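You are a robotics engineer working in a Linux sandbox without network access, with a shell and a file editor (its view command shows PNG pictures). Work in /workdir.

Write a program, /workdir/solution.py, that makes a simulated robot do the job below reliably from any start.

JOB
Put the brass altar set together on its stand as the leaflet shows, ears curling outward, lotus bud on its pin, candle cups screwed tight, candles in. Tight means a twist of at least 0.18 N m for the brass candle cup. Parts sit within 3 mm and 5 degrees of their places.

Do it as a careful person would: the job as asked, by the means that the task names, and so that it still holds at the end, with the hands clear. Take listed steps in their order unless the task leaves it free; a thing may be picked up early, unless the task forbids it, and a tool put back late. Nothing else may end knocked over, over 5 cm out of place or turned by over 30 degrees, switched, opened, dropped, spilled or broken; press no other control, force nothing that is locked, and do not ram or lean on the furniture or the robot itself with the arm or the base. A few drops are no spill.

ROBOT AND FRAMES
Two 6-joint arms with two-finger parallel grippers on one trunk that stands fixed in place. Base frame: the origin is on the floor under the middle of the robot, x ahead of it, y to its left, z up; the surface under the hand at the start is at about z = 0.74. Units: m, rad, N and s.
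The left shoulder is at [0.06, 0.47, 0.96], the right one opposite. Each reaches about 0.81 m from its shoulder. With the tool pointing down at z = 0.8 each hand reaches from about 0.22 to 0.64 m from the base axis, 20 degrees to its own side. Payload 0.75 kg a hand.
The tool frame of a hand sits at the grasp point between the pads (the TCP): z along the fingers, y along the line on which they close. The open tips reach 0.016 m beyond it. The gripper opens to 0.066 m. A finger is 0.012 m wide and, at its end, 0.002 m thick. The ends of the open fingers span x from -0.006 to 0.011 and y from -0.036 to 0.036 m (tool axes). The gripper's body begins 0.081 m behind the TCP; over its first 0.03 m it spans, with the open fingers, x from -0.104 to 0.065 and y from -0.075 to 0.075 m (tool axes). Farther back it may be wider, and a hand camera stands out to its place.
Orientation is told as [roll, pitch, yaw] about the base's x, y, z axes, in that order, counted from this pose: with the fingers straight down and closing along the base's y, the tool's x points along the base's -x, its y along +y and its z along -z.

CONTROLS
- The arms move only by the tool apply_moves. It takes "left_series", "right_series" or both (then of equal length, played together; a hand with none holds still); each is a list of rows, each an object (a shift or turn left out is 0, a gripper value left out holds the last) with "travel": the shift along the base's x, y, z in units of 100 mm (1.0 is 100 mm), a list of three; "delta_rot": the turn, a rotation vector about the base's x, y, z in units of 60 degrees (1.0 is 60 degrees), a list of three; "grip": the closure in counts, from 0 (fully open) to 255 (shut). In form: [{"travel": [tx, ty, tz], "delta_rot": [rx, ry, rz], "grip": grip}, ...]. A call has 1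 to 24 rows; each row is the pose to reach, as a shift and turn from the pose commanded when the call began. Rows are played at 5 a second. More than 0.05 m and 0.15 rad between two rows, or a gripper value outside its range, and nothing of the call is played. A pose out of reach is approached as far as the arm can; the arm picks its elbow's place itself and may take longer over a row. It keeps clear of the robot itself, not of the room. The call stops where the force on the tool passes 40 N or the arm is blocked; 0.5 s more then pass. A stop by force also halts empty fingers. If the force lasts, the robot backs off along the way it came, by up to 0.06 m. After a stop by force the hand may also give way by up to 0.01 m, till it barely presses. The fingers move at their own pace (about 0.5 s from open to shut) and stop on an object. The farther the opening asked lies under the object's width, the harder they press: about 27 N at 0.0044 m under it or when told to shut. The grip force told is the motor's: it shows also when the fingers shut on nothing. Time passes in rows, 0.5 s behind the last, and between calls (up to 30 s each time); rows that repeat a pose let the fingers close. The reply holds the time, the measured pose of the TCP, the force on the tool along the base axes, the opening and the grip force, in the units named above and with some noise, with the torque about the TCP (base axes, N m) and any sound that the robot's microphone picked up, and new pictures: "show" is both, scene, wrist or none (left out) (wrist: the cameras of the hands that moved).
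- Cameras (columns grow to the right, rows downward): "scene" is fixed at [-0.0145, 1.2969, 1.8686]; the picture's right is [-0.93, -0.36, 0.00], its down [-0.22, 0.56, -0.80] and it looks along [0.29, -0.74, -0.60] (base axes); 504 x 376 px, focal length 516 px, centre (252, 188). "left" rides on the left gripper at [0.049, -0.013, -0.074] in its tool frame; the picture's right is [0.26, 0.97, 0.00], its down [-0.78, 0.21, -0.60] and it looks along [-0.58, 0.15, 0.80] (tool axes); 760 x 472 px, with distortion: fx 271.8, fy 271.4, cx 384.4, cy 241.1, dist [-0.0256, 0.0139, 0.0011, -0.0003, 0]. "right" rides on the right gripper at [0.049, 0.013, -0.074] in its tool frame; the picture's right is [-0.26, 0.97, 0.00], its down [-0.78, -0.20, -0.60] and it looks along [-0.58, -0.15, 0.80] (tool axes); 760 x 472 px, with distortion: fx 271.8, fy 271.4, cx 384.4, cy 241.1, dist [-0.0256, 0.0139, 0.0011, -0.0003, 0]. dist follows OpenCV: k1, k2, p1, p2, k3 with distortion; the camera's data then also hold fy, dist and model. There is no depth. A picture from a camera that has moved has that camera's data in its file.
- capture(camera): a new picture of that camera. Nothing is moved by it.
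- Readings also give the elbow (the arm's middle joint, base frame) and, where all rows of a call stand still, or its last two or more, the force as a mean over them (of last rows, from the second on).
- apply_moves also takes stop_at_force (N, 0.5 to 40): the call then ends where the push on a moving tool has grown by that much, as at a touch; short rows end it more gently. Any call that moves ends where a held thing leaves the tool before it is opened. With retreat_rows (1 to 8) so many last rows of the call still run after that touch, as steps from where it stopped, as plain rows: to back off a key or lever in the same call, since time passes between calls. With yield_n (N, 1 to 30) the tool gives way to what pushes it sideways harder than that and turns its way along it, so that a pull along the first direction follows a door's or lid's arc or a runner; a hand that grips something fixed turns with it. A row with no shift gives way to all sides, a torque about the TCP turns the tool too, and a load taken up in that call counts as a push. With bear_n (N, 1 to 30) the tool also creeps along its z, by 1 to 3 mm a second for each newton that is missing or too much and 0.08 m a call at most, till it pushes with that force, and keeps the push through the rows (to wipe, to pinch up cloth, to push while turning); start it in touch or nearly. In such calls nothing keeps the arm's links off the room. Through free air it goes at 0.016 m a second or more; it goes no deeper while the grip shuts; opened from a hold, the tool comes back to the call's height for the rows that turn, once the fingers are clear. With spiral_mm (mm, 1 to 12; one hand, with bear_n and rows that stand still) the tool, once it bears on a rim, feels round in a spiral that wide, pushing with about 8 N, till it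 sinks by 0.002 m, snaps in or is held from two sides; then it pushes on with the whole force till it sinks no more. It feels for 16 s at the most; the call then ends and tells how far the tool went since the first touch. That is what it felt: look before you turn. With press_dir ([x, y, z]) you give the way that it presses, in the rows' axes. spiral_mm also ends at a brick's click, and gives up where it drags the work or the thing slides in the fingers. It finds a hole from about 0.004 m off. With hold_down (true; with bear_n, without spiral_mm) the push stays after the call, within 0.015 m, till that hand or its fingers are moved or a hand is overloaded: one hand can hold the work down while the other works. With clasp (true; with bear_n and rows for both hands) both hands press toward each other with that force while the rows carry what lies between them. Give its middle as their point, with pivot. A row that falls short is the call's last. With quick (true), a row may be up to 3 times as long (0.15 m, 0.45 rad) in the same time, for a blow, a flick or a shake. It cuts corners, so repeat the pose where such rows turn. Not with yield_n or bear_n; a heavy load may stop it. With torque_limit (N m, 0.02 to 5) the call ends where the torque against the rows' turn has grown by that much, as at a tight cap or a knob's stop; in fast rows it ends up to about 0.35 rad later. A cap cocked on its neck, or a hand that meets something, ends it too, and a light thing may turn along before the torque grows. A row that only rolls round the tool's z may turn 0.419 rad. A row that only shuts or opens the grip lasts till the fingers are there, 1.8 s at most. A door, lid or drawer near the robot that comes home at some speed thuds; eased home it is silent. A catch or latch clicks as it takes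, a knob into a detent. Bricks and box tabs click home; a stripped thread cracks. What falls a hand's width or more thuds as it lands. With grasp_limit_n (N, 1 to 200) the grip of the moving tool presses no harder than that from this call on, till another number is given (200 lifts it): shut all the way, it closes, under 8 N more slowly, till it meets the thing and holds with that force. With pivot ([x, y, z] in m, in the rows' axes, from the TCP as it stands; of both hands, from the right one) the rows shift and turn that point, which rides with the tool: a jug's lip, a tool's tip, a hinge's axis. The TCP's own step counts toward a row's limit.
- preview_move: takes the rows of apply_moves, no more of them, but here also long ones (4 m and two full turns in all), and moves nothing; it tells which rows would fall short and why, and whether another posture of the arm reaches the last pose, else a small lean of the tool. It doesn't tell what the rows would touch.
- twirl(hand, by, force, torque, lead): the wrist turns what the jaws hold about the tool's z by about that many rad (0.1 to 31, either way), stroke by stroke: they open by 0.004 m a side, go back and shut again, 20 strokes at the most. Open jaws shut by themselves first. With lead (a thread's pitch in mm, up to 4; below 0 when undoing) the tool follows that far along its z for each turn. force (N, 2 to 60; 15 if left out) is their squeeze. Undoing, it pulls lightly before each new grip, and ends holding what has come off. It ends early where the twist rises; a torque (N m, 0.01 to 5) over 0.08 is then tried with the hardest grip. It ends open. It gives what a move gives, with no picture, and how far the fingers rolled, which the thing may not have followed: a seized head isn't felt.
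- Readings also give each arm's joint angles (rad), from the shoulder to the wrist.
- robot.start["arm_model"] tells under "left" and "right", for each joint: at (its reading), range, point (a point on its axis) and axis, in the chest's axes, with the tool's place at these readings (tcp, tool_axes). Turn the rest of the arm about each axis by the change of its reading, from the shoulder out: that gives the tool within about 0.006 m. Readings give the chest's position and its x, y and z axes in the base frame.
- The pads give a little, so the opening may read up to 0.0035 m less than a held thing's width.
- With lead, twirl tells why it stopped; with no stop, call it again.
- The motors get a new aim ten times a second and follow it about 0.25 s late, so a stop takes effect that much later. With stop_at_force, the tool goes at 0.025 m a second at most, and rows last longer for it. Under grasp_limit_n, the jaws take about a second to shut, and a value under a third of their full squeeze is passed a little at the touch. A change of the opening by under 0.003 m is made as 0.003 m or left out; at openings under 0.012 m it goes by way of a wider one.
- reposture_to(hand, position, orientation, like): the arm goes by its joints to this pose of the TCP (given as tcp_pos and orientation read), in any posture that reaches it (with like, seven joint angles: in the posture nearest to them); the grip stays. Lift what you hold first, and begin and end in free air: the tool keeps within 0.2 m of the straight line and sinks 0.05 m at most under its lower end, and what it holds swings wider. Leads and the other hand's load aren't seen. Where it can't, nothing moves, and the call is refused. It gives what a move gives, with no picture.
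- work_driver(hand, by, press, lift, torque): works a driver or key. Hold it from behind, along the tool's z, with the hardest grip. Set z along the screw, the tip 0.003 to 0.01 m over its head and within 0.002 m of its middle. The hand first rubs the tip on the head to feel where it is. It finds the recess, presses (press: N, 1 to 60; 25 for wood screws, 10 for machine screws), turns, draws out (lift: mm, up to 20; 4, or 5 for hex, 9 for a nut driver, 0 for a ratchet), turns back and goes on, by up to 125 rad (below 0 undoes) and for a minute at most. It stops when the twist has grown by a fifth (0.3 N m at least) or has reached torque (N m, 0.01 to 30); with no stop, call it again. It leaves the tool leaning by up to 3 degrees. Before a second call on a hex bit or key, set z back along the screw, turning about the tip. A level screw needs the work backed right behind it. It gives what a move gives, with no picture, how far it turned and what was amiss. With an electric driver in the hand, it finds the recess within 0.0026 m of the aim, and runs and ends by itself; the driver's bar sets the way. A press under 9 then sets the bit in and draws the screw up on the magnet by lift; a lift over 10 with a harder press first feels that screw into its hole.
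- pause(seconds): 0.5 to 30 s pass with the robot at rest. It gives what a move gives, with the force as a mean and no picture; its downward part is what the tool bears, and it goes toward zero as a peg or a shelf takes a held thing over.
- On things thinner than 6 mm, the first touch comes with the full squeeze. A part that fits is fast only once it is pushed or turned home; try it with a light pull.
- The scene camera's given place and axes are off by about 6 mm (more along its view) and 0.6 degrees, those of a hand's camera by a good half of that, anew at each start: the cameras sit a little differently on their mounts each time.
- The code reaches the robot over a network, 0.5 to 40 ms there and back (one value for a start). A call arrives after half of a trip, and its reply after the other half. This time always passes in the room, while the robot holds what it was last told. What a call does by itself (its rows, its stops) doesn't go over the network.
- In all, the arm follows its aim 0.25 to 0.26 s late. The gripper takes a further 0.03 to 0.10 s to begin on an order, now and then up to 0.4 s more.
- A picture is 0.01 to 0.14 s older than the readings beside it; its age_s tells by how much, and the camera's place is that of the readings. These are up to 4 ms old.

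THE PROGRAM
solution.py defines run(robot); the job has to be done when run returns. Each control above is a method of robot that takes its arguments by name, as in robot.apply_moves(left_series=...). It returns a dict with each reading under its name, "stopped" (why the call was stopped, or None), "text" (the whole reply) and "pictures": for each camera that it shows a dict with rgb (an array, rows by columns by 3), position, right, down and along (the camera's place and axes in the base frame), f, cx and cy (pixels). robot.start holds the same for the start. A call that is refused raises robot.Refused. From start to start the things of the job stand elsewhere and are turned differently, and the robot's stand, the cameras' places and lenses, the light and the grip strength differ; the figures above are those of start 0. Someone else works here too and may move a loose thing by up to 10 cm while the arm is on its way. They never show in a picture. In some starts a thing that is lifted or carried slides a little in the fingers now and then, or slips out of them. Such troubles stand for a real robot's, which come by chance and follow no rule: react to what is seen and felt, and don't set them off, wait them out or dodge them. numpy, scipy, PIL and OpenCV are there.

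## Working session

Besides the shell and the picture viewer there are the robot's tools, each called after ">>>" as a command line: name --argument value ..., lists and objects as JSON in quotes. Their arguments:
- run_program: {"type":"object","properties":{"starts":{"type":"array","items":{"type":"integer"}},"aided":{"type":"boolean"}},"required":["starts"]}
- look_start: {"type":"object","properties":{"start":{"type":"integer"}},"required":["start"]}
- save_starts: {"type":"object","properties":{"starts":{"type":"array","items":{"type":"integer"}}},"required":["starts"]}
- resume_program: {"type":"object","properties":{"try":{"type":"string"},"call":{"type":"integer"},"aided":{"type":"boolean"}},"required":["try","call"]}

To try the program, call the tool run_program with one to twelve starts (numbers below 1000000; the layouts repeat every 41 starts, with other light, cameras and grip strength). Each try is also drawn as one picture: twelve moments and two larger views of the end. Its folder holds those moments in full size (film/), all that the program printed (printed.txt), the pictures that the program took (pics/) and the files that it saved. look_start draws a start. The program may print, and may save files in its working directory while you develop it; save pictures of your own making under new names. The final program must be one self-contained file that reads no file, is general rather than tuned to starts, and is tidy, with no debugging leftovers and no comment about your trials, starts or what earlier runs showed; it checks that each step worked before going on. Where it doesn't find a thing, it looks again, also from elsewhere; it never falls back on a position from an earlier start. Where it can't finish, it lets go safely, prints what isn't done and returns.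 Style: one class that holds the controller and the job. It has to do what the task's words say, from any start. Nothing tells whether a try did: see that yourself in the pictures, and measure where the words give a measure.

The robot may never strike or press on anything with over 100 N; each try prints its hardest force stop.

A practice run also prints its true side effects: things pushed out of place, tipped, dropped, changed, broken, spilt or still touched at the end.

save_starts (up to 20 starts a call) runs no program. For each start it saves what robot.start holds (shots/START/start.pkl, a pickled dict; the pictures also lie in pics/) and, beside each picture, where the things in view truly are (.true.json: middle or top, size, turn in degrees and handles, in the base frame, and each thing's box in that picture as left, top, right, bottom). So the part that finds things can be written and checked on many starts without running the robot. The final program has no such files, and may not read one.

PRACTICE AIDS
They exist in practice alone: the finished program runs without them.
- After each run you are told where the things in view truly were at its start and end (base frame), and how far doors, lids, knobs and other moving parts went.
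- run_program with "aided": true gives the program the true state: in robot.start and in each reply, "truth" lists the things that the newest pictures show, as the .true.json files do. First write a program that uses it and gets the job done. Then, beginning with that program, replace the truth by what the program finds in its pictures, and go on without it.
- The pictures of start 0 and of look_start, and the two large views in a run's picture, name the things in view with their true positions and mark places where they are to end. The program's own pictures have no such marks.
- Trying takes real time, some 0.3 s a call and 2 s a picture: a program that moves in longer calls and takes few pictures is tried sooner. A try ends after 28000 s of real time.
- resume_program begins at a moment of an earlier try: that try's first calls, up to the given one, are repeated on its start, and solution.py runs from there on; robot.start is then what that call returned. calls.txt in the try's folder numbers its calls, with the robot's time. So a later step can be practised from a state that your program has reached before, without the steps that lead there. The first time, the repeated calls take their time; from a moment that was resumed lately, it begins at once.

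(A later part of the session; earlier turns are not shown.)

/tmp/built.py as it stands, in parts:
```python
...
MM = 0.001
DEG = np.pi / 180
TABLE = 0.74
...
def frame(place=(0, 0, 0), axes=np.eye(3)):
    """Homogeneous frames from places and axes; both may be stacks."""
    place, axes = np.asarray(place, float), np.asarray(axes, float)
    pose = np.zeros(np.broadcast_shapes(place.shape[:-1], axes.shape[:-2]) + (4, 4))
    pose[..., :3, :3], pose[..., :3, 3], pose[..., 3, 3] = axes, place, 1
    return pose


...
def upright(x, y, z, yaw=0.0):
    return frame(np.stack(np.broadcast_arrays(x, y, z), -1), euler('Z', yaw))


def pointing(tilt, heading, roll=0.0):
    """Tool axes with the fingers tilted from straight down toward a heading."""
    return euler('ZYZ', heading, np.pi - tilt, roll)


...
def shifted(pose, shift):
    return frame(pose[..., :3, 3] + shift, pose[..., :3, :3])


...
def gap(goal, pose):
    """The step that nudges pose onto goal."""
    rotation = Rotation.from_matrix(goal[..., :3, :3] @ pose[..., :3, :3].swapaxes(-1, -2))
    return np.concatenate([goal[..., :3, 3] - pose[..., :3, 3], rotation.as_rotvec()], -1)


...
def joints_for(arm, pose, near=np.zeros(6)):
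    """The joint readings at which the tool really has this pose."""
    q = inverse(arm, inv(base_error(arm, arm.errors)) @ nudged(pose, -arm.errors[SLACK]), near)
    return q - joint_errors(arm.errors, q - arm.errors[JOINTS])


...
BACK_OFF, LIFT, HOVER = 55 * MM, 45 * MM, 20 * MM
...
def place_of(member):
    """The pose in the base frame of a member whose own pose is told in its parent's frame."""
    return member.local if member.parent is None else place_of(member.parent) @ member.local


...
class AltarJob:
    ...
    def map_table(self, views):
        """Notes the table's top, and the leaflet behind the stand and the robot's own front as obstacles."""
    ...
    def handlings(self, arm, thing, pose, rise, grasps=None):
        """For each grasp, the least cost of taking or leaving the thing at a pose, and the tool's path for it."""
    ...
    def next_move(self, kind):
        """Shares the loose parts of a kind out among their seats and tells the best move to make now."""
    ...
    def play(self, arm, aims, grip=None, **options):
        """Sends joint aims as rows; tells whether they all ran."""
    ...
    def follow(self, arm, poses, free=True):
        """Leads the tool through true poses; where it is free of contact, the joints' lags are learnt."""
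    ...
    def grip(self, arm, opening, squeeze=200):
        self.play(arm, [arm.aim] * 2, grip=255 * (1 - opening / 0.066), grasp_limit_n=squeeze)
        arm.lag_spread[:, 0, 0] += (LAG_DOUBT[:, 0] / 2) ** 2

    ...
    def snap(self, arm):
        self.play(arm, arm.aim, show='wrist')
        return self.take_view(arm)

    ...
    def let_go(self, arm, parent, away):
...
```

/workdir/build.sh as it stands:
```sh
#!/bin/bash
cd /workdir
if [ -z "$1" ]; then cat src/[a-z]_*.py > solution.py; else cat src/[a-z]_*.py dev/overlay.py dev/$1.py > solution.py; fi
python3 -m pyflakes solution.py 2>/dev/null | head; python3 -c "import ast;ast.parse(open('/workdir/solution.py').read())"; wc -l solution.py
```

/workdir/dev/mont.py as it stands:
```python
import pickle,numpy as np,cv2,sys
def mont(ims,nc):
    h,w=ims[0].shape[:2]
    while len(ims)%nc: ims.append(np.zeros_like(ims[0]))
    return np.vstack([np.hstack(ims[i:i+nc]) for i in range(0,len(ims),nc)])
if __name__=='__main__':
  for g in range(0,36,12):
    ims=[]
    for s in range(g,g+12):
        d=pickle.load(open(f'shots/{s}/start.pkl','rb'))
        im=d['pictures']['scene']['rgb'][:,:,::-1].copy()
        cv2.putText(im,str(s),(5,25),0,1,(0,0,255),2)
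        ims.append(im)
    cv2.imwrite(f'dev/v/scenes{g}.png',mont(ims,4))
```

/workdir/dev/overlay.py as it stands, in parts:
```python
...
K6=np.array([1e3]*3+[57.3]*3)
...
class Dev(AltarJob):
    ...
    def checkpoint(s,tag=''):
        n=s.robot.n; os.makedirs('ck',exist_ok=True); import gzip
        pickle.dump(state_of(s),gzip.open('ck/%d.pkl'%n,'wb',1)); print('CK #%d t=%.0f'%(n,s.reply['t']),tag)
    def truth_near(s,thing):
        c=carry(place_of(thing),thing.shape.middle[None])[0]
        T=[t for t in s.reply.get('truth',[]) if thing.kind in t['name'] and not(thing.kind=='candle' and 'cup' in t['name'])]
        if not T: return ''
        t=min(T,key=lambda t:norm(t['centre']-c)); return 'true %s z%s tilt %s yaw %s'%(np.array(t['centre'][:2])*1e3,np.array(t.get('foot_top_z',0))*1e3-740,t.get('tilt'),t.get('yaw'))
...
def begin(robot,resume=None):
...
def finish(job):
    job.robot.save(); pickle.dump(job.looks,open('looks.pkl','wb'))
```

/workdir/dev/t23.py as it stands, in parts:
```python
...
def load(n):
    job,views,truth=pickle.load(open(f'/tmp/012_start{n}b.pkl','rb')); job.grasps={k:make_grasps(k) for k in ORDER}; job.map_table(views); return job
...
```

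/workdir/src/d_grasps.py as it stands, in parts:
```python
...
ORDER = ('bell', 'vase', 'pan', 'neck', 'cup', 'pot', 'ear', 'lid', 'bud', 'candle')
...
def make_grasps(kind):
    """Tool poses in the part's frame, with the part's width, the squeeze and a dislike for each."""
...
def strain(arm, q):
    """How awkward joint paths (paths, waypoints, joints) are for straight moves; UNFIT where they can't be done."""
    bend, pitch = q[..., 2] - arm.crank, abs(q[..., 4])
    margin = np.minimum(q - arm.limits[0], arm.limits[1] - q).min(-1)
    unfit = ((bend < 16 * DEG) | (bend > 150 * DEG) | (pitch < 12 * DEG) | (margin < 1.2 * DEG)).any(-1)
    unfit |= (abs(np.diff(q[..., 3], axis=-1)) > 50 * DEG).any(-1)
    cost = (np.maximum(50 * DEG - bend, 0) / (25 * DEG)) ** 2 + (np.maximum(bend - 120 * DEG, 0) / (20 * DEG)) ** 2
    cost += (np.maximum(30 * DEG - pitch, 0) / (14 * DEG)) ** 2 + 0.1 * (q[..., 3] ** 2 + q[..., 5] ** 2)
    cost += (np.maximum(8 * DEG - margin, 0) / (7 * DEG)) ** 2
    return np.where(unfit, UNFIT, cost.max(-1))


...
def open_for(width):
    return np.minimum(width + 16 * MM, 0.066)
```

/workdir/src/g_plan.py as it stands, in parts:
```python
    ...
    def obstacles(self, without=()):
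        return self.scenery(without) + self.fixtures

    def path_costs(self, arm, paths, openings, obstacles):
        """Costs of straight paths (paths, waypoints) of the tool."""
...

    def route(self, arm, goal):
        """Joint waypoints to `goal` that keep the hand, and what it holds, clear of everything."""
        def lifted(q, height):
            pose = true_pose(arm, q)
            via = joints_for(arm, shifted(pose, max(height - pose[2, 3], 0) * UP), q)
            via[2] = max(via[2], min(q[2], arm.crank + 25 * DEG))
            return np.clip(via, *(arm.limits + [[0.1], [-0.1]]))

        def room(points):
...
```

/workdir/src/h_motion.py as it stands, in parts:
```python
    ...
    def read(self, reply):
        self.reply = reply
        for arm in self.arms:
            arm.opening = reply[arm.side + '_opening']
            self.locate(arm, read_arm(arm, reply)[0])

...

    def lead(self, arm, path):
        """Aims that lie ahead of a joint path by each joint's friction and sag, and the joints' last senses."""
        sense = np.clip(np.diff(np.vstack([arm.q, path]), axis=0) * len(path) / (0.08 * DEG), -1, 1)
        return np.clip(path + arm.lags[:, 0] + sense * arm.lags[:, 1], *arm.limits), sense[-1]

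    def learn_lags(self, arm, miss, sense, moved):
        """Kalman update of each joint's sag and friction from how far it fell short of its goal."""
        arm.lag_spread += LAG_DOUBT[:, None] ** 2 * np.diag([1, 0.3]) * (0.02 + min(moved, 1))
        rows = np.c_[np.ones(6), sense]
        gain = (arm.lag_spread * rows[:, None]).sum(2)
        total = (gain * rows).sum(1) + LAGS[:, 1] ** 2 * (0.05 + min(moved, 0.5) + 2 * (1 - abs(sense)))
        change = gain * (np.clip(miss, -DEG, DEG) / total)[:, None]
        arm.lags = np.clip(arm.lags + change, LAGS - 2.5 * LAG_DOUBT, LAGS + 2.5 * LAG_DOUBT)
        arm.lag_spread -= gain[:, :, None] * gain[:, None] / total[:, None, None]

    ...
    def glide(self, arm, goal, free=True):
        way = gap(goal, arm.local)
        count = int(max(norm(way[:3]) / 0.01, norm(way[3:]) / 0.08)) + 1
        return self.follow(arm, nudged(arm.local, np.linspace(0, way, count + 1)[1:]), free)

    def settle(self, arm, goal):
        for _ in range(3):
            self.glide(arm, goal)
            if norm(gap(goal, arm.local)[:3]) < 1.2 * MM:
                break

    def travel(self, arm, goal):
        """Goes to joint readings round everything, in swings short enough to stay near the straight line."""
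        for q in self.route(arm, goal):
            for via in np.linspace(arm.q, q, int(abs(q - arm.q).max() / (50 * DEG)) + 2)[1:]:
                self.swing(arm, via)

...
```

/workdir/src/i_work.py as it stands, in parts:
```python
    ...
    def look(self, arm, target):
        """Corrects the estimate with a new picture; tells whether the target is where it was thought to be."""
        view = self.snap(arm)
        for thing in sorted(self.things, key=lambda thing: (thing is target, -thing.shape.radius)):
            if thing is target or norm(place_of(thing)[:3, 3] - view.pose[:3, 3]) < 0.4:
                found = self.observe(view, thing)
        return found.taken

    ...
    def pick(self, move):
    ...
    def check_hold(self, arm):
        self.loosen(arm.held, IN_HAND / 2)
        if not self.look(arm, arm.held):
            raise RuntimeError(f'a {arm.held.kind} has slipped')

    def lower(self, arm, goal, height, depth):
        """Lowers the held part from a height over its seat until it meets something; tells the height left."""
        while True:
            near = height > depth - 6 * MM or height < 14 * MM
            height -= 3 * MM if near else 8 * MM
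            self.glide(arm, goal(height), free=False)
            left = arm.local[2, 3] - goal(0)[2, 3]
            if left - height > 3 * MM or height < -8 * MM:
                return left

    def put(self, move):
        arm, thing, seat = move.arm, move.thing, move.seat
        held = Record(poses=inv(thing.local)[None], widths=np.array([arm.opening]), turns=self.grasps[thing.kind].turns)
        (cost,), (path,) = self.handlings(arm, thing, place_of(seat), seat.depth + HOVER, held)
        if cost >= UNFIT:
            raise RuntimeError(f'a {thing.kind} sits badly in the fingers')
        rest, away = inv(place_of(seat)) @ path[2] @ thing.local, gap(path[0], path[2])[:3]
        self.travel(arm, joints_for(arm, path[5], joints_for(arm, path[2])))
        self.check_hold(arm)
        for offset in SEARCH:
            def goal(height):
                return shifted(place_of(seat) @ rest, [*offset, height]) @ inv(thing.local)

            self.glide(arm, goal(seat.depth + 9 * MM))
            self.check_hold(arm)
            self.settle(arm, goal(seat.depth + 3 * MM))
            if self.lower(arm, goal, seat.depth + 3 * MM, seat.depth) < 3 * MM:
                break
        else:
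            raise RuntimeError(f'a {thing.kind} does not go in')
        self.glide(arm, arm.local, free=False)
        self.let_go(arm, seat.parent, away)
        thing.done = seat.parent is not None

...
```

View /workdir/start0/pics/000_scene.png

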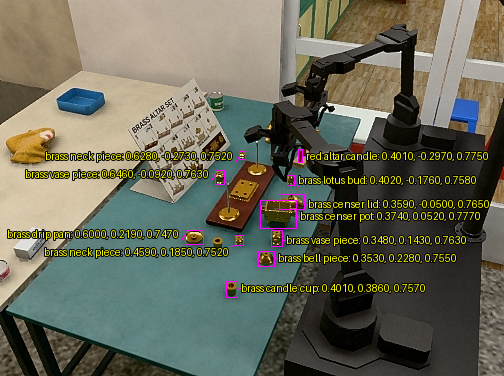

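```bash
cd /workdir/dev && cat > t26.py <<'E'
from lib import *
import json
job,views,truth=pickle.load(open('/tmp/012_start1b.pkl','rb'))
a=job.arms[0]; print(a.upper,a.fore,a.hand,a.crank,a.shoulder,np.degrees(a.limits))
for t in truth: print(t)
for n in range(40):
    f=glob.glob(f'/workdir/shots/{n}/pics/*.true.json')
    S=[t for g in f for t in (json.load(open(g)) if isinstance(json.load(open(g)),list) else json.load(open(g)).get('things',[])) if 'stand' in t['name']]
    if S: print(n,S[0].get('centre'),S[0].get('yaw'),end=' | ')
E
python3 t26.py; ls /workdir/shots | wc -l; ls /workdir/shots/1 /workdir/shots/1/pics
```

```text
0.30581245886981123 0.3000434968467072 0.199724234884002 0.19599625607290067 [0.06 0.47 0.96] [[-175. -104.    2. -175. -105. -175.]
 [ 175.   70.  178.  175.  126.  175.]]
{'name': 'brass bell piece', 'centre': [0.553, 0.244, 0.755], 'size': [0.046, 0.046, 0.03], 'yaw': -31.0, 'tilt': 0, 'foot_top_z': [0.74, 0.77]}
{'name': 'brass vase piece', 'centre': [0.395, -0.309, 0.763], 'size': [0.034, 0.034, 0.045], 'yaw': -50.0, 'tilt': 0, 'foot_top_z': [0.74, 0.785]}
{'name': 'brass drip pan', 'centre': [0.462, 0.276, 0.747], 'size': [0.058, 0.058, 0.015], 'yaw': 14.0, 'tilt': 0, 'foot_top_z': [0.74, 0.755]}
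{'name': 'brass neck piece', 'centre': [0.588, -0.033, 0.752], 'size': [0.024, 0.024, 0.024], 'yaw': -19.0, 'tilt': 0, 'foot_top_z': [0.74, 0.764]}
{'name': 'red altar candle', 'centre': [0.245, -0.249, 0.775], 'size': [0.013, 0.013, 0.063], 'yaw': -84.0, 'tilt': 0, 'foot_top_z': [0.744, 0.807]}
{'name': 'brass censer ear', 'centre': [0.283, -0.175, 0.748], 'size': [0.036, 0.016, 0.059], 'yaw': -76.0, 'tilt': 90, 'foot_top_z': [0.74, 0.756]}
{'name': 'brass bell piece', 'centre': [0.575, -0.406, 0.755], 'size': [0.046, 0.046, 0.03], 'yaw': 80.0, 'tilt': 0, 'foot_top_z': [0.74, 0.77]}
{'name': 'brass vase piece', 'centre': [0.4, 0.201, 0.763], 'size': [0.034, 0.034, 0.045], 'yaw': -72.0, 'tilt': 0, 'foot_top_z': [0.74, 0.785]}
{'name': 'brass drip pan', 'centre': [0.492, -0.437, 0.747], 'size': [0.058, 0.058, 0.015], 'yaw': 70.0, 'tilt': 0, 'foot_top_z': [0.74, 0.755]}
{'name': 'brass neck piece', 'centre': [0.35, -0.133, 0.752], 'size': [0.024, 0.024, 0.024], 'yaw': 5.0, 'tilt': 0, 'foot_top_z': [0.74, 0.764]}
{'name': 'red altar candle', 'centre': [0.249, -0.293, 0.775], 'size': [0.013, 0.013, 0.063], 'yaw': -84.0, 'tilt': 0, 'foot_top_z': [0.744, 0.807]}
{'name': 'brass censer ear', 'centre': [0.262, -0.412, 0.774], 'size': [0.036, 0.016, 0.059], 'yaw': -84.0, 'tilt': 3, 'foot_top_z': [0.744, 0.804]}
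{'name': 'brass censer pot', 'centre': [0.295, 0.257, 0.777], 'size': [0.114, 0.056, 0.074], 'yaw': -76.0, 'tilt': 0, 'foot_top_z': [0.74, 0.814]}
{'name': 'brass censer lid', 'centre': [0.342, -0.045, 0.765], 'size': [0.08, 0.054, 0.05], 'yaw': 0.0, 'tilt': 0, 'foot_top_z': [0.74, 0.79]}
{'name': 'brass lotus bud', 'centre': [0.592, -0.153, 0.758], 'size': [0.027, 0.027, 0.037], 'yaw': 1.0, 'tilt': 0, 'foot_top_z': [0.74, 0.777]}
{'name': 'brass candle cup', 'centre': [0.316, 0.063, 0.757], 'size': [0.029, 0.029, 0.034], 'yaw': -166.0, 'tilt': 0, 'foot_top_z': [0.74, 0.774]}
31 [0.53, 0.01, 0.82] -90.0 | 40
/workdir/shots/1:
pics
start.pkl

/workdir/shots/1/pics:
000_left.json
000_left.png
000_left.true.json
000_right.json
000_right.png
000_right.true.json
000_scene.json
000_scene.png
000_scene.true.json
```

```bash
cd /workdir && python3 - <<'E'
import re
p='src/i_work.py'; s=open(p).read()
old=s[s.index("    def lower("):s.index("    def put(")]
new='''    def lower(self, arm, goal, depth):
        """Lowers the held part from just over its seat's mouth until it meets something; tells the height left."""
        height = depth + 3 * MM
        while True:
            sliding = 14 * MM < height < depth - 6 * MM
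            height -= 8 * MM if sliding else 3 * MM
            self.glide(arm, goal(height), free=False)
            left = arm.local[2, 3] - goal(0)[2, 3]
            if left - height > (9 if sliding else 5.5) * MM or height < -6 * MM:
                return left

'''
s=s.replace(old,new)
s=s.replace("if self.lower(arm, goal, seat.depth + 3 * MM, seat.depth) < 3 * MM:","if self.lower(arm, goal, seat.depth) < np.clip(seat.depth / 2, 3 * MM, 7 * MM):")
open(p,'w').write(s)
p='src/h_motion.py'; s=open(p).read()
old=s[s.index("    def lead("):s.index("    def learn_lags(")]
print(old)
E
cat > dev/e7.py <<'E'
def run(robot):
    job=begin(robot,('014_start1',538))
    try:
        m=job.next_move('cup'); job.pick(m)
        arm,thing,seat=m.arm,m.thing,m.seat
        held = Record(poses=inv(thing.local)[None], widths=np.array([arm.opening]), turns=job.grasps[thing.kind].turns)
        (cost,), (path,) = job.handlings(arm, thing, place_of(seat), seat.depth + HOVER, held)
        rest, away = inv(place_of(seat)) @ path[2] @ thing.local, gap(path[0], path[2])[:3]
        job.travel(arm, joints_for(arm, path[5], joints_for(arm, path[2])))
        job.check_hold(arm)
        goal=lambda height: shifted(place_of(seat) @ rest, [0,0, height]) @ inv(thing.local)
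        job.glide(arm, goal(seat.depth + 9 * MM)); job.check_hold(arm)
        job.settle(arm, goal(seat.depth + 3 * MM)); job.checkpoint('above')
        print('left',job.lower(arm, goal, seat.depth))
        job.look(arm,thing); job.checkpoint('down')
        print(job.reply['text'])
    except Exception: traceback.print_exc(file=__import__('sys').stdout)
    finish(job)
E
./build.sh e7
```

```text
    def lead(self, arm, path):
        """Aims that lie ahead of a joint path by each joint's friction and sag, and the joints' last senses."""
        sense = np.clip(np.diff(np.vstack([arm.q, path]), axis=0) * len(path) / (0.08 * DEG), -1, 1)
        return np.clip(path + arm.lags[:, 0] + sense * arm.lags[:, 1], *arm.limits), sense[-1]


1369 solution.py
```

>>> resume_program --try "014_start1" --call 538 --aided true

```text
start 1: the program ran to its end; ended at 574 s after 33 calls; force stops 0; side effects: altar cup0 is still touched; picture: runs/018_start1/film.png
truly, at the start (base frame, m): brass bell piece middle [0.553, 0.244, 0.755], turned -31.0 degrees; brass vase piece middle [0.395, -0.309, 0.763], turned -50.0 degrees; brass drip pan middle [0.462, 0.276, 0.747], turned 14.0 degrees; brass neck piece middle [0.588, -0.033, 0.752], turned -19.0 degrees; red altar candle middle [0.245, -0.249, 0.775], turned -84.0 degrees; brass censer ear middle [0.283, -0.175, 0.748], turned -76.0 degrees; brass bell piece middle [0.575, -0.406, 0.755], turned 80.0 degrees; brass vase piece middle [0.4, 0.201, 0.763], turned -72.0 degrees; brass drip pan middle [0.492, -0.437, 0.747], turned 70.0 degrees; brass neck piece middle [0.35, -0.133, 0.752], turned 5.0 degrees; red altar candle middle [0.249, -0.293, 0.775], turned -84.0 degrees; brass censer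 ear middle [0.262, -0.412, 0.774], turned -84.0 degrees; brass censer pot middle [0.295, 0.257, 0.777], turned -76.0 degrees; brass censer lid middle [0.342, -0.045, 0.765], turned 0.0 degrees; brass lotus bud middle [0.592, -0.153, 0.758], turned 1.0 degrees; brass candle cup middle [0.316, 0.063, 0.757], turned -166.0 degrees
truly, at the end (base frame, m): brass bell piece middle [0.48, 0.094, 0.791], turned 14.0 degrees; brass vase piece middle [0.48, -0.175, 0.828], turned 17.0 degrees; brass drip pan middle [0.481, 0.094, 0.858], turned -8.0 degrees; brass neck piece middle [0.48, -0.175, 0.878], turned -35.0 degrees; red altar candle middle [0.245, -0.249, 0.775], turned -84.0 degrees; brass censer ear middle [0.283, -0.175, 0.748], turned -76.0 degrees; brass bell piece middle [0.48, -0.175, 0.791], turned 116.0 degrees; brass vase piece middle [0.481, 0.094, 0.828], turned -76.0 degrees; brass drip pan middle [0.48, -0.175, 0.858], turned 144.0 degrees; brass neck piece middle [0.481, 0.095, 0.878], turned -20.0 degrees; red altar candle middle [0.249, -0.293, 0.775], turned -84.0 degrees; brass censer ear middle [0.262, -0.412, 0.774], turned -84.0 degrees; brass censer pot middle [0.295, 0.257, 0.777], turned -76.0 degrees; brass censer lid middle [0.342, -0.045, 0.765], turned 0.0 degrees; brass lotus bud middle [0.592, -0.153, 0.758], turned 1.0 degrees; brass candle cup middle [0.48, 0.095, 0.911], turned -141.0 degrees
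 cup sup 0.44 n199 sur 1.3 step [ 0.3 -0.3 -0.9  0.   0.4 -0.1] | stand 0.63 1.1 | at [479.9  87.7 179.8] lean 0.1 true [480.  94.] z[181. 216.] tilt 2 yaw -146.0 
    glide #560 z 192.8 err [ 1.4 -0.6  1.6 -0.2 -0.1 -0. ] F [ 7.  -5.6 -1. ] lags -1.57/0.88 -0.42/0.30
  look #561 cup sup 0.44 n200 sur 0.2 step [-0.1 -0.   0.  -0.1 -0.  -0.1] | stand 0.64 1.4 | at [479.   88.3 171.6] lean 0.4 true [479.  95.] z[173. 208.] tilt 1 yaw -146.0 
    glide #562 z 186.8 err [ 0.3 -0.9  3.9 -0.3 -0.1 -0.1] F [0.2 1.  0.4] lags -1.54/0.89 -0.14/0.35
    glide #563 z 186.8 err [-0.8  0.  -2.2 -0.   0.1 -0.1] F [-3.5  2.3 -1.1] lags -1.54/0.89 -0.38/0.32
    glide #564 z 186.8 err [ 0.1  0.5 -0.3  0.1  0.1  0.2] F [-2.1  1.8 -3.2] lags -1.54/0.89 -0.35/0.30
CK #564 t=569 above
    glide #565 z 183.8 err [ 0.7 -0.   2.3  0.  -0.2  0. ] F [ 1.3 -1.8  0.7] lags -1.54/0.89 -0.35/0.30
    glide #566 z 180.8 err [ 0.7 -0.2  1.2  0.  -0.1  0. ] F [-2.2  1.5  1. ] lags -1.54/0.89 -0.35/0.30
    glide #567 z 177.8 err [ 1.1 -0.4  3.5 -0.1 -0.2  0. ] F [ 0.6 -0.9  1. ] lags -1.54/0.89 -0.35/0.30
    glide #568 z 174.8 err [ 1.2 -0.3  0.9 -0.2 -0.5  0.1] F [ 2.6 -1.4  2.6] lags -1.54/0.89 -0.35/0.30
    glide #569 z 171.8 err [ 1.5 -0.4  3.7 -0.3 -0.6  0.1] F [ 2.9 -2.9 10.6] lags -1.54/0.89 -0.35/0.30
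    glide #570 z 168.8 err [ 1.5 -0.4  6.7 -0.3 -0.6  0.1] F [-0.7  0.6 11. ] lags -1.54/0.89 -0.35/0.30
left 0.002673200625408101
  look #571 cup sup 0.44 n198 sur 1.6 step [ 0.3 -0.1  0.3  0.2 -0.3  0.1] | stand 0.62 0.8 | at [480.   88.6 152.9] lean 1.0 true [480.  95.] z[154. 188.] tilt 0 yaw -141.0 
CK #571 t=574 down
t: 574.0
left_tcp_pos: [0.4838, 0.0944, 0.9136]
left_orientation: [0.024, -0.174, -0.679]
left_contact_force: [0.4, 1.2, 10.9]
left_mean force: [-0.42, 1.18, 10.52]
left_torque: [0.12, 0.23, -0.02]
left_opening: 0.0262
left_finger_force: 32.6
left_joint angles: [0.738, 0.682, 0.0, 1.038, -0.037, 1.248, 0.068]
left_elbow: [0.2339, 0.3118, 1.1549]
right_tcp_pos: [0.4085, -0.4699, 1.0994]
right_orientation: [-0.002, -0.339, 0.005]
right_contact_force: [-1.8, 0.0, -1.4]
right_mean force: [-1.49, 0.27, -0.92]
right_torque: [0.01, -0.1, -0.03]
right_opening: 0.0387
right_finger_force: 0.1
right_joint angles: [0.0, -0.251, 0.0, 1.747, 0.002, 1.307, -0.007]
right_elbow: [0.043, -0.47, 1.265]
left joints allow a turn about the tool's z of: [2.967, -2.967]
chest position: [-0.0, 0.0001, 0.9599]
chest axes: [[1.0, 0.0, 0.0002], [0.0, 1.0, -0.0001], [-0.0002, 0.0001, 1.0]]
```

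```bash
cd /workdir && python3 - <<'E'
p='src/d_grasps.py'; s=open(p).read()
s=s.replace("    unfit |= (abs(np.diff(q[..., 3], axis=-1)) > 50 * DEG).any(-1)\n","    unfit |= (abs(np.diff(q[..., 3::2], axis=-2)) > 55 * DEG).any((-2, -1))\n")
open(p,'w').write(s)
p='src/g_plan.py'; s=open(p).read()
new='''    def best_stroke(self, cup):
        """The arm and the tool's poses, in the cup's frame, for the best clockwise stroke about the cup's axis."""
        grasps, strokes = self.grasps['cup'], []
        for arm, span in itertools.product(self.arms, np.array([270, 180, 120, 80, 50]) * DEG):
            turns = grasps.turns[:, None] @ upright(0, 0, 0, np.linspace(0, -span, 7))
            paths = (turns[:, None] @ grasps.poses[:, None]).reshape(-1, 7, 4, 4)
            costs = self.path_costs(arm, place_of(cup) @ paths, open_for(grasps.widths[0]), self.obstacles([cup]))
            costs += 6 / span + 4 * norm(paths[:, 0, :2, 2], axis=1)
            strokes.append(Record(cost=costs.min(), arm=arm, span=span, first=paths[costs.argmin(), 0]))
        return min(strokes, key=lambda stroke: stroke.cost)

'''
s=s.replace("    def route(",new+"    def route(")
open(p,'w').write(s)
E
cat > dev/t27.py <<'E'
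from lib import *
job,views,truth=pickle.load(open('/tmp/012_start1b.pkl','rb')); job.grasps={k:make_grasps(k) for k in ORDER}; job.map_table(views)
cup=[t for t in job.things if t.kind=='cup'][0]; job.things=[cup]; job.fixtures=job.fixtures[1:]
for x in (.42,.48,.52,.56,.60,.62):
  for y in (.07,.10,.135,.2):
    cup.local=upright(x,y,TABLE+.15); t=time.time(); s=job.best_stroke(cup); T=s.first
    q=joints_for(s.arm,cup.local@upright(0,0,0,np.array([0,-s.span/2,-s.span]))@T)
    print(x,y,s.arm.side,'c%.1f span %.0f tilt %.0f'%(s.cost,np.degrees(s.span),np.degrees(np.arccos(-T[2,2]))),np.degrees(q).round().astype(int).tolist(),'%.1fs'%(time.time()-t))
E
cd dev && python3 t27.py
```

```text
0.42 0.07 left c1.9 span 270 tilt 0 [[-48, 41, 57, 1, 84, -138], [-48, 42, 55, 1, 84, -3], [-48, 41, 57, 1, 84, 132]] 0.1s
0.42 0.1 left c1.8 span 270 tilt 0 [[-45, 36, 66, 1, 79, -136], [-46, 36, 65, 1, 80, -1], [-46, 36, 66, 1, 79, 134]] 0.1s
0.42 0.135 left c1.8 span 270 tilt 0 [[-43, 30, 75, 1, 76, -133], [-43, 31, 74, 1, 76, 2], [-43, 30, 75, 1, 76, 137]] 0.1s
0.42 0.2 left c1.8 span 270 tilt 0 [[-36, 22, 88, 1, 70, -134], [-37, 23, 87, 1, 71, 1], [-37, 22, 88, 1, 70, 135]] 0.1s
0.48 0.07 left c4.3 span 120 tilt 12 [[-47, 48, 45, 12, 83, -63], [-43, 42, 56, 1, 71, 2], [-40, 48, 44, -10, 84, 66]] 0.0s
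0.48 0.1 left c2.3 span 270 tilt 0 [[-41, 47, 45, 1, 89, -131], [-41, 48, 43, 1, 90, 4], [-41, 47, 45, 1, 89, 138]] 0.1s
0.48 0.135 left c1.9 span 270 tilt 0 [[-38, 41, 57, 1, 83, -136], [-38, 42, 56, 1, 84, -1], [-38, 41, 57, 1, 83, 134]] 0.1s
0.48 0.2 left c1.9 span 270 tilt 0 [[-32, 32, 73, 1, 77, -138], [-33, 33, 71, 1, 77, -3], [-33, 32, 73, 1, 77, 132]] 0.1s
0.52 0.07 left c5.8 span 120 tilt 30 [[-50, 53, 40, 30, 80, -76], [-41, 36, 71, 4, 44, -6], [-32, 48, 48, -27, 73, 71]] 0.0s
0.52 0.1 left c4.8 span 120 tilt 22 [[-45, 47, 47, 22, 79, -71], [-39, 36, 68, 2, 55, -2], [-32, 46, 49, -19, 77, 69]] 0.0s
0.52 0.135 left c2.7 span 270 tilt 0 [[-36, 51, 38, 1, 92, -133], [-36, 52, 36, 1, 93, 1], [-36, 51, 39, 1, 92, 136]] 0.0s
0.52 0.2 left c1.8 span 270 tilt 0 [[-30, 40, 59, 1, 82, -135], [-30, 41, 57, 1, 83, 0], [-30, 40, 59, 1, 82, 134]] 0.1s
0.56 0.07 left c6.9 span 80 tilt 30 [[-45, 50, 45, 24, 66, -51], [-38, 43, 59, 0, 50, 2], [-32, 51, 43, -23, 68, 54]] 0.0s
0.56 0.1 left c6.1 span 120 tilt 37 [[-47, 52, 44, 37, 74, -77], [-36, 35, 76, 0, 34, 2], [-26, 53, 42, -35, 76, 78]] 0.0s
0.56 0.135 left c5.4 span 120 tilt 22 [[-40, 49, 44, 21, 78, -66], [-33, 39, 63, -1, 57, 5], [-27, 53, 38, -20, 84, 72]] 0.0s
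0.56 0.2 left c2.6 span 270 tilt 0 [[-28, 50, 39, 1, 92, -133], [-28, 52, 37, 1, 93, 2], [-28, 50, 39, 1, 92, 136]] 0.0s
0.6 0.07 left c7.9 span 80 tilt 44 [[-45, 51, 49, 39, 54, -61], [-35, 42, 65, -5, 30, 9], [-27, 55, 40, -38, 62, 66]] 0.0s
0.6 0.1 left c7.3 span 80 tilt 37 [[-42, 52, 44, 33, 64, -60], [-35, 42, 63, 4, 39, -4], [-27, 50, 48, -29, 59, 56]] 0.0s
0.6 0.135 left c6.7 span 80 tilt 30 [[-38, 49, 48, 25, 65, -53], [-31, 41, 61, 1, 49, 1], [-25, 49, 47, -23, 66, 54]] 0.0s
0.6 0.2 left c5.5 span 120 tilt 22 [[-33, 50, 43, 21, 79, -66], [-26, 39, 62, -1, 57, 5], [-20, 53, 37, -20, 84, 71]] 0.0s
0.62 0.07 left c8.5 span 80 tilt 51 [[-46, 58, 38, 49, 59, -70], [-36, 43, 67, 11, 20, -12], [-26, 53, 48, -46, 51, 69]] 0.0s
0.62 0.1 left c7.7 span 80 tilt 44 [[-43, 53, 44, 40, 59, -64], [-34, 42, 66, 3, 29, -3], [-24, 52, 47, -38, 56, 63]] 0.0s
0.62 0.135 left c7.2 span 80 tilt 37 [[-38, 49, 49, 32, 60, -57], [-30, 41, 64, -1, 39, 3], [-22, 51, 46, -30, 62, 60]] 0.0s
0.62 0.2 left c6.4 span 120 tilt 37 [[-36, 55, 38, 37, 79, -79], [-26, 35, 76, 6, 34, -7], [-15, 50, 48, -35, 71, 76]] 0.0s
```

```bash
cd /workdir && python3 - <<'E'
p='src/g_plan.py'; s=open(p).read()
s=s.replace("paths = (turns[:, None] @ grasps.poses[:, None]).reshape(-1, 7, 4, 4)","paths = (turns[:, None] @ shifted(grasps.poses, [-1.5 * MM, 0, 0])[:, None]).reshape(-1, 7, 4, 4)")
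open(p,'w').write(s)
E
cat > dev/e8.py <<'E'
def run(robot):
    job=begin(robot,('018_start1',571)); job.verbose=False
    try:
        arm=job.arms[0]; cup=arm.held
        job.glide(arm,arm.local,free=False); job.let_go(arm,job.stand,-BACK_OFF*arm.local[:3,2])
        s=job.best_stroke(cup); arm=s.arm; print(arm.side,np.degrees(s.span),s.first)
        at=lambda a: upright(*place_of(cup)[:3,3],np.arctan2(*place_of(cup)[1::-1,0]))@upright(0,0,0,a)@s.first
        back=lambda d: shifted(at(0),-d*at(0)[:3,2])
        job.travel(arm,joints_for(arm,back(BACK_OFF))); job.grip(arm,open_for(.031))
        for d in (BACK_OFF,.025): job.glide(arm,back(d)); job.look(arm,cup)
        job.settle(arm,at(0)); job.checkpoint('ready')
        for k in range(8):
            job.grip(arm,0,15)
            for a in np.linspace(0,-s.span,7)[:-1]:
                poses=at(a-np.linspace(0,s.span/6,5)[1:]); path=joints_for(arm,poses,arm.q)
                ran=job.play(arm,job.lead(arm,path)[0],torque_limit=0.25)
                print('  k%d a%.0f err %s F %s T %s'%(k,np.degrees(a),gap(arm.local,poses[-1])*K6,np.array(job.reply[arm.side+'_contact_force']),job.reply[arm.side+'_torque']))
                if not ran: break
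            job.look(arm,cup)
            if not ran: job.checkpoint('stopped'); print(job.reply['text']); break
            job.grip(arm,.036); job.follow(arm,at(np.linspace(-s.span,0,20))); job.checkpoint('back')
    except Exception: traceback.print_exc(file=__import__('sys').stdout)
    finish(job)
E
./build.sh e8
```

```text
1385 solution.py
```

>>> resume_program --try "018_start1" --call 571 --aided true

```text
start 1: the program ran to its end; ended at 797 s after 97 calls; force stops 0; side effects: altar cup0 is still touched; picture: runs/019_start1/film.png
truly, at the start (base frame, m): brass bell piece middle [0.553, 0.244, 0.755], turned -31.0 degrees; brass vase piece middle [0.395, -0.309, 0.763], turned -50.0 degrees; brass drip pan middle [0.462, 0.276, 0.747], turned 14.0 degrees; brass neck piece middle [0.588, -0.033, 0.752], turned -19.0 degrees; red altar candle middle [0.245, -0.249, 0.775], turned -84.0 degrees; brass censer ear middle [0.283, -0.175, 0.748], turned -76.0 degrees; brass bell piece middle [0.575, -0.406, 0.755], turned 80.0 degrees; brass vase piece middle [0.4, 0.201, 0.763], turned -72.0 degrees; brass drip pan middle [0.492, -0.437, 0.747], turned 70.0 degrees; brass neck piece middle [0.35, -0.133, 0.752], turned 5.0 degrees; red altar candle middle [0.249, -0.293, 0.775], turned -84.0 degrees; brass censer ear middle [0.262, -0.412, 0.774], turned -84.0 degrees; brass censer pot middle [0.295, 0.257, 0.777], turned -76.0 degrees; brass censer lid middle [0.342, -0.045, 0.765], turned 0.0 degrees; brass lotus bud middle [0.592, -0.153, 0.758], turned 1.0 degrees; brass candle cup middle [0.316, 0.063, 0.757], turned -166.0 degrees
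truly, at the end (base frame, m): brass bell piece middle [0.484, 0.095, 0.796], turned 13.0 degrees; brass vase piece middle [0.474, -0.174, 0.833], turned 15.0 degrees; brass drip pan middle [0.479, 0.096, 0.863], turned -10.0 degrees; brass neck piece middle [0.469, -0.174, 0.882], turned -37.0 degrees; red altar candle middle [0.245, -0.249, 0.775], turned -84.0 degrees; brass censer ear middle [0.283, -0.175, 0.748], turned -76.0 degrees; brass bell piece middle [0.476, -0.174, 0.796], turned 115.0 degrees; brass vase piece middle [0.481, 0.095, 0.833], turned -77.0 degrees; brass drip pan middle [0.471, -0.174, 0.863], turned 143.0 degrees; brass neck piece middle [0.477, 0.096, 0.882], turned -22.0 degrees; red altar candle middle [0.249, -0.293, 0.775], turned -84.0 degrees; brass censer ear middle [0.262, -0.412, 0.774], turned -84.0 degrees; brass censer pot middle [0.295, 0.257, 0.777], turned -76.0 degrees; brass censer lid middle [0.342, -0.045, 0.765], turned 0.0 degrees; brass lotus bud middle [0.592, -0.153, 0.758], turned 1.0 degrees; brass candle cup middle [0.474, 0.096, 0.911], turned -169.0 degrees
 7.3  3.4] T [-0.1, -0.08, 0.03]
  k5 a-45 err [-1.6  0.7 -1.1  0.4  0.6  0.7] F [-11.1   9.8   3.6] T [-0.15, -0.04, 0.11]
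  k5 a-90 err [ 0.6 -0.6 -1.7  0.1  0.1  0.9] F [ 5.6 -5.6  5.3] T [0.05, 0.15, 0.13]
  k5 a-135 err [-1.1  0.5 -2.7  0.1 -0.   1.1] F [ 1.4 -1.3 -1. ] T [0.03, -0.08, 0.17]
  k5 a-180 err [ 1.6  3.5 -2.7  0.2  0.   1.1] F [ 6.1 -4.3 -0.5] T [0.07, 0.03, 0.12]
  k5 a-225 err [ 6.6  1.1 -0.9 -0.7 -1.   1.8] F [11.4 -9.3  0.3] T [-0.05, -0.07, 0.17]
  look #656 cup sup 0.39 n192 sur 3.3 step [ 0.2 -0.  -1.3  0.3 -0.2  0. ] | stand 0.65 1.4 | at [478.8  89.1 152.2] lean 2.0 true [480.  95.] z[150. 184.] tilt 0 yaw -167.0 
    grip #657 open 36.5 force 0.1
CK #660 t=776 back
    grip #661 open 26.2 force 12.8
  k6 a0 err [-6.4 -5.4 -1.8  0.4  0.9  0.1] F [-5.7  4.   5.8] T [0.03, 0.01, 0.15]
  k6 a-45 err [-5.7  1.1 -5.4  1.5  1.6  0.5] F [-12.   10.1   2.9] T [0.01, 0.11, 0.09]
  k6 a-90 err [ 0.   7.6 -5.6  1.4  1.3  1.9] F [-11.7  11.3   1. ] T [-0.06, 0.0, 0.2]
  k6 a-135 err [ 6.8 13.  -5.5  1.2  0.5  1.8] F [ 4.9 -0.9  0.5] T [0.07, 0.08, 0.01]
  k6 a-180 err [15.9 14.6 -3.5  0.1 -0.9  3. ] F [ 18.9 -11.   -0.3] T [0.24, 0.23, 0.18]
   !! #667 stopped in row 8 (left hand): the held thing left the tool; the commanded pose is now the measured one []
  k6 a-225 err [17.4  7.   6.8 -1.5 -2.4  2.8] F [10.3 -8.5 -2.5] T [0.11, 0.15, 0.07]
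  look #668 cup sup 0.00 n0 sur 0.0 step [0. 0. 0. 0. 0. 0.] | stand 0.50 6.4 | at [478.8  89.1 152.2] lean 2.0 true [474.  96.] z[153. 190.] tilt 5 yaw -169.0 bad stand:0.50 pan:0.17 pan:0.34 bell:0.34 vase:0.20 neck:0.25
CK #668 t=798 stopped
t: 797.5
left_tcp_pos: [0.4991, 0.1031, 0.9192]
left_orientation: [-0.004, 0.042, -3.098]
left_contact_force: [8.8, -6.2, -4.4]
left_mean force: [11.04, -8.41, -3.27]
left_torque: [0.06, 0.09, 0.14]
left_opening: 0.0
left_finger_force: 25.7
left_joint angles: [0.707, 0.862, 0.0, 0.679, -0.031, 1.573, -2.393]
left_elbow: [0.2629, 0.2972, 1.11]
right_tcp_pos: [0.4084, -0.4706, 1.0991]
right_orientation: [-0.004, -0.337, 0.005]
right_contact_force: [0.4, -0.1, 0.7]
right_mean force: [0.58, -0.35, 0.77]
right_torque: [0.03, 0.15, 0.02]
right_opening: 0.0387
right_finger_force: 0.1
right_joint angles: [-0.002, -0.251, 0.0, 1.747, -0.002, 1.311, -0.007]
right_elbow: [0.043, -0.47, 1.2648]
left joints allow a turn about the tool's z of: [0.524, -5.411]
chest position: [0.0005, -0.0001, 0.9599]
chest axes: [[1.0, 0.0, -0.0003], [0.0, 1.0, 0.0002], [0.0003, -0.0002, 1.0]]
```

```bash
cd /workdir && head -c 9000 runs/019_start1/printed.txt | cut -c1-190
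```

```text
    grip #573 open 42.2 force 0.1
  look #576 cup sup 0.66 n189 sur 0.6 step [ 0.7  0.3 -0.5  0.4 -0.7  0. ] | stand 0.64 0.8 | at [480.5  88.8 152.4] lean 1.9 true [480.  95.] z[154. 188.] tilt 0 yaw -141.0 
left 270.0 [[-0.4 -0.9  0.   0. ]
 [-0.9  0.4  0.   0. ]
 [-0.   0.  -1.   0. ]
 [ 0.   0.   0.   1. ]]
    grip #581 open 47.0 force 0.2
  look #583 cup sup 0.37 n222 sur 4.9 step [-1.8  0.9 -0.1 -2.6 -0.8 -0. ] | stand 0.67 2.2 | at [479.5  89.1 152.8] lean 2.6 true [480.  95.] z[154. 188.] tilt 0 yaw -141.0 
  look #585 cup sup 0.45 n263 sur 3.8 step [-1.2  1.  -0.3 -0.5  0.5 -0. ] | stand 0.67 0.7 | at [478.9  89.5 152.8] lean 2.2 true [480.  95.] z[154. 188.] tilt 0 yaw -141.0 
CK #588 t=592 ready
    grip #589 open 26.6 force 12.6
  k0 a0 err [-3.7 -2.6  2.7 -0.1  0.2  0.2] F [-3.5  1.9  8. ] T [0.12, 0.06, 0.04]
  k0 a-45 err [-3.2  0.4 -0.1  0.5  0.6  0.3] F [-11.8  11.2   4.4] T [-0.06, 0.06, 0.01]
  k0 a-90 err [-2.1  0.9 -0.8  0.5  0.6  0.5] F [-9.5  8.7 -4.3] T [-0.18, 0.01, 0.05]
  k0 a-135 err [-1.7  1.3 -0.5  0.2  0.3  0.2] F [-0.3  0.2 -1. ] T [0.1, 0.06, 0.07]
  k0 a-180 err [-1.2  1.1 -0.7  0.3  0.2  0.2] F [ 4.2 -4.3  1.3] T [0.22, 0.15, 0.07]
  k0 a-225 err [-0.9  0.6 -0.8  0.1  0.1  0.4] F [-3.9  3.3 -5.5] T [0.06, -0.11, 0.05]
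  look #596 cup sup 0.43 n195 sur 3.2 step [-0.7 -0.5  0.7  1.1 -0.2  0. ] | stand 0.65 1.6 | at [478.6  89.3 153.1] lean 2.0 true [480.  95.] z[153. 187.] tilt 0 yaw -56.0 
    grip #597 open 36.2 force 0.0
CK #600 t=623 back
    grip #601 open 26.2 force 12.6
  k1 a0 err [-1.2 -0.   1.7  0.3  0.4  0.3] F [-7.2  6.2  9.2] T [-0.01, 0.04, 0.02]
  k1 a-45 err [-1.4  0.8  1.5  0.3  0.4  0.1] F [-12.1  10.6   6.3] T [0.05, -0.05, 0.04]
  k1 a-90 err [-1.2  1.3  1.3  0.5  0.5  0.5] F [-1.6  2.   6.3] T [0.11, 0.04, 0.04]
  k1 a-135 err [-1.   1.5  1.3  0.3  0.3  0.3] F [-7.6  7.5 -4.1] T [0.01, -0.17, 0.05]
  k1 a-180 err [-1.4  0.2 -0.8  0.2  0.2  0.5] F [ 3.5 -3.5  1.7] T [0.01, -0.05, 0.07]
  k1 a-225 err [-1.4  0.6 -0.8  0.3  0.4  0.3] F [ 4.4 -4.7  2.1] T [0.19, 0.1, 0.06]
  look #608 cup sup 0.48 n193 sur 1.8 step [-0.  -0.3 -0.1  0.8 -0.4  0. ] | stand 0.66 1.3 | at [478.6  89.2 153. ] lean 1.9 true [480.  95.] z[152. 186.] tilt 0 yaw 34.0 
    grip #609 open 36.5 force 0.0
CK #612 t=654 back
    grip #613 open 26.2 force 13.0
  k2 a0 err [-1.8 -0.9 -0.   0.4  0.5  0.3] F [-7.   6.4  8.2] T [-0.04, -0.01, 0.02]
  k2 a-45 err [-1.7  0.7 -1.4  0.6  0.7  0.3] F [-4.7  4.7  5.5] T [0.07, 0.14, 0.02]
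  k2 a-90 err [-1.5  1.2 -1.6  0.7  0.6  0.4] F [-10.4   9.6  -0.6] T [0.01, -0.16, 0.02]
  k2 a-135 err [-1.1  1.4 -1.7  0.3  0.2  0.3] F [-3.3  2.9  0.5] T [-0.01, -0.18, 0.02]
  k2 a-180 err [-0.6  1.1 -1.9  0.3  0.2  0.2] F [ 4.1 -4.4 -0.6] T [0.13, -0.02, 0.08]
  k2 a-225 err [-0.2  0.8 -2.1  0.2  0.2  0.5] F [ 5.3 -5.  -0.6] T [0.2, 0.03, 0.02]
  look #620 cup sup 0.48 n191 sur 2.3 step [-0.  -0.2 -0.8  0.6 -0.4  0. ] | stand 0.65 1.2 | at [478.6  89.1 152.8] lean 1.9 true [480.  95.] z[152. 186.] tilt 0 yaw 124.0 
    grip #621 open 36.2 force 0.2
CK #624 t=684 back
    grip #625 open 26.2 force 13.5
  k3 a0 err [-1.2  0.1 -1.2  0.3  0.4  0.3] F [-6.2  3.9  2.9] T [-0.01, -0.04, 0.06]
  k3 a-45 err [-0.9  0.8 -2.9  0.5  0.5  0.3] F [-4.1  2.6  4.8] T [-0.07, 0.0, 0.03]
  k3 a-90 err [-0.9  1.  -3.   0.6  0.5  0.4] F [-0.3  0.2  1.5] T [0.08, -0.09, 0.0]
  k3 a-135 err [-1.   1.  -3.1  0.3  0.4  0.3] F [ 7.3 -7.  -0.1] T [0.13, -0.06, 0.04]
  k3 a-180 err [-0.8  0.8 -2.1  0.3  0.2  0.3] F [ 3.3 -3.1 -1.1] T [0.11, 0.06, 0.02]
  k3 a-225 err [-0.6  0.6 -1.8  0.3  0.2  0.1] F [-4.3  3.8 -0.6] T [-0.01, -0.14, 0.02]
  look #632 cup sup 0.38 n194 sur 2.8 step [ 0.3 -0.1 -1.   0.5 -0.1  0. ] | stand 0.66 1.0 | at [478.7  89.1 152.6] lean 1.9 true [480.  95.] z[151. 185.] tilt 0 yaw -146.0 
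    grip #633 open 36.5 force 0.1
CK #636 t=715 back
    grip #637 open 26.2 force 13.6
  k4 a0 err [-0.7  0.4 -1.7  0.6  0.7  0.4] F [-2.7  2.2  8. ] T [0.18, 0.09, 0.02]
  k4 a-45 err [-0.2  0.9 -3.9  0.7  0.8  0.3] F [-1.   1.2  8.1] T [0.03, 0.12, 0.0]
  k4 a-90 err [-0.2  0.1 -5.1  0.6  0.6  0.6] F [-0.2  0.6  0.6] T [0.04, -0.06, -0.01]
  k4 a-135 err [-1.1 -0.2 -5.1  0.2  0.2  0.3] F [10.1 -8.7  0.4] T [0.11, 0.06, 0.05]
  k4 a-180 err [-1.   0.4 -2.   0.3  0.1  0.5] F [ 0.4  0.  -3.6] T [-0.09, -0.26, 0.08]
  k4 a-225 err [-1.1  0.5 -1.3  0.2  0.3  0.5] F [ 4.  -4.6  1.2] T [0.18, 0.11, -0.01]
  look #644 cup sup 0.44 n196 sur 3.5 step [ 0.4 -0.1 -1.2  0.4 -0.1  0. ] | stand 0.66 0.9 | at [478.8  89.1 152.4] lean 1.9 true [480.  95.] z[150. 184.] tilt 0 yaw -55.0 
    grip #645 open 36.5 force 0.1
CK #648 t=745 back
    grip #649 open 26.2 force 13.0
  k5 a0 err [-1.3 -0.4 -0.8  0.2  0.4  0.3] F [-7.5  7.3  3.4] T [-0.1, -0.08, 0.03]
  k5 a-45 err [-1.6  0.7 -1.1  0.4  0.6  0.7] F [-11.1   9.8   3.6] T [-0.15, -0.04, 0.11]
  k5 a-90 err [ 0.6 -0.6 -1.7  0.1  0.1  0.9] F [ 5.6 -5.6  5.3] T [0.05, 0.15, 0.13]
  k5 a-135 err [-1.1  0.5 -2.7  0.1 -0.   1.1] F [ 1.4 -1.3 -1. ] T [0.03, -0.08, 0.17]
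  k5 a-180 err [ 1.6  3.5 -2.7  0.2  0.   1.1] F [ 6.1 -4.3 -0.5] T [0.07, 0.03, 0.12]
  k5 a-225 err [ 6.6  1.1 -0.9 -0.7 -1.   1.8] F [11.4 -9.3  0.3] T [-0.05, -0.07, 0.17]
  look #656 cup sup 0.39 n192 sur 3.3 step [ 0.2 -0.  -1.3  0.3 -0.2  0. ] | stand 0.65 1.4 | at [478.8  89.1 152.2] lean 2.0 true [480.  95.] z[150. 184.] tilt 0 yaw -167.0 
    grip #657 open 36.5 force 0.1
CK #660 t=776 back
    grip #661 open 26.2 force 12.8
  k6 a0 err [-6.4 -5.4 -1.8  0.4  0.9  0.1] F [-5.7  4.   5.8] T [0.03, 0.01, 0.15]
  k6 a-45 err [-5.7  1.1 -5.4  1.5  1.6  0.5] F [-12.   10.1   2.9] T [0.01, 0.11, 0.09]
  k6 a-90 err [ 0.   7.6 -5.6  1.4  1.3  1.9] F [-11.7  11.3   1. ] T [-0.06, 0.0, 0.2]
  k6 a-135 err [ 6.8 13.  -5.5  1.2  0.5  1.8] F [ 4.9 -0.9  0.5] T [0.07, 0.08, 0.01]
  k6 a-180 err [15.9 14.6 -3.5  0.1 -0.9  3. ] F [ 18.9 -11.   -0.3] T [0.24, 0.23, 0.18]
   !! #667 stopped in row 8 (left hand): the held thing left the tool; the commanded pose is now the measured one []
  k6 a-225 err [17.4  7.   6.8 -1.5 -2.4  2.8] F [10.3 -8.5 -2.5] T [0.11, 0.15, 0.07]
  look #668 cup sup 0.00 n0 sur 0.0 step [0. 0. 0. 0. 0. 0.] | stand 0.50 6.4 | at [478.8  89.1 152.2] lean 2.0 true [474.  96.] z[153. 190.] tilt 5 yaw -169.0 bad stand:0.50 pan:0.17 pan:0.
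CK #668 t=798 stopped
t: 797.5
left_tcp_pos: [0.4991, 0.1031, 0.9192]
left_orientation: [-0.004, 0.042, -3.098]
left_contact_force: [8.8, -6.2, -4.4]
left_mean force: [11.04, -8.41, -3.27]
left_torque: [0.06, 0.09, 0.14]
left_opening: 0.0
left_finger_force: 25.7
left_joint angles: [0.707, 0.862, 0.0, 0.679, -0.031, 1.573, -2.393]
left_elbow: [0.2629, 0.2972, 1.11]
right_tcp_pos: [0.4084, -0.4706, 1.0991]
right_orientation: [-0.004, -0.337, 0.005]
right_contact_force: [0.4, -0.1, 0.7]
right_mean force: [0.58, -0.35, 0.77]
right_torque: [0.03, 0.15, 0.02]
right_opening: 0.0387
right_finger_force: 0.1
right_joint angles: [-0.002, -0.251, 0.0, 1.747, -0.002, 1.311, -0.007]
right_elbow: [0.043, -0.47, 1.2648]
left joints allow a turn about the tool's z of: [0.524, -5.411]
chest position: [0.0005, -0.0001, 0.9599]
chest axes: [[1.0, 0.0, -0.0003], [0.0, 1.0, 0.0002], [0.0003, -0.0002, 1.0]]
```

```bash
cd /workdir && cat > dev/e9.py <<'E'
def run(robot):
    job=begin(robot,('019_start1',648)); job.verbose=False
    try:
        arm=job.arms[0]; cup=[t for t in job.things if t.kind=='cup' and t.parent is job.stand][0]
        first=inv(upright(*place_of(cup)[:3,3]))@arm.local; first=frame([0,0,.022],pointing(0,np.arctan2(first[1,0],first[0,0])+np.pi))@frame([-.002,0,0])
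        at=lambda a: upright(*place_of(cup)[:3,3],a)@first
        job.settle(arm,at(0)); job.grip(arm,0,200); prev=0
        for a in [30,50,60,70,80,88,96,104,112,120,128,136,144,152,160,170,180]:
            poses=at(-np.linspace(prev,a,4)[1:]*DEG); path=joints_for(arm,poses,arm.q); prev=a
            job.play(arm,job.lead(arm,path)[0]); T=[]
            for _ in range(3): job.play(arm,arm.aim); T.append(job.reply['left_torque'][2])
            job.snap(arm); e=gap(arm.local,poses[-1])*K6
            print('  a%d err %s lag %.2f F %s T %s'%(a,e,np.degrees(arm.aim-arm.q)[5],np.array(job.reply[arm.side+'_contact_force']),T),job.truth_near(cup))
            if norm(e[:2])>6: break
        job.grip(arm,.04); job.snap(arm); print(job.truth_near(cup))
    except Exception: traceback.print_exc(file=__import__('sys').stdout)
    finish(job)
E
./build.sh e9
```

```text
1379 solution.py
```

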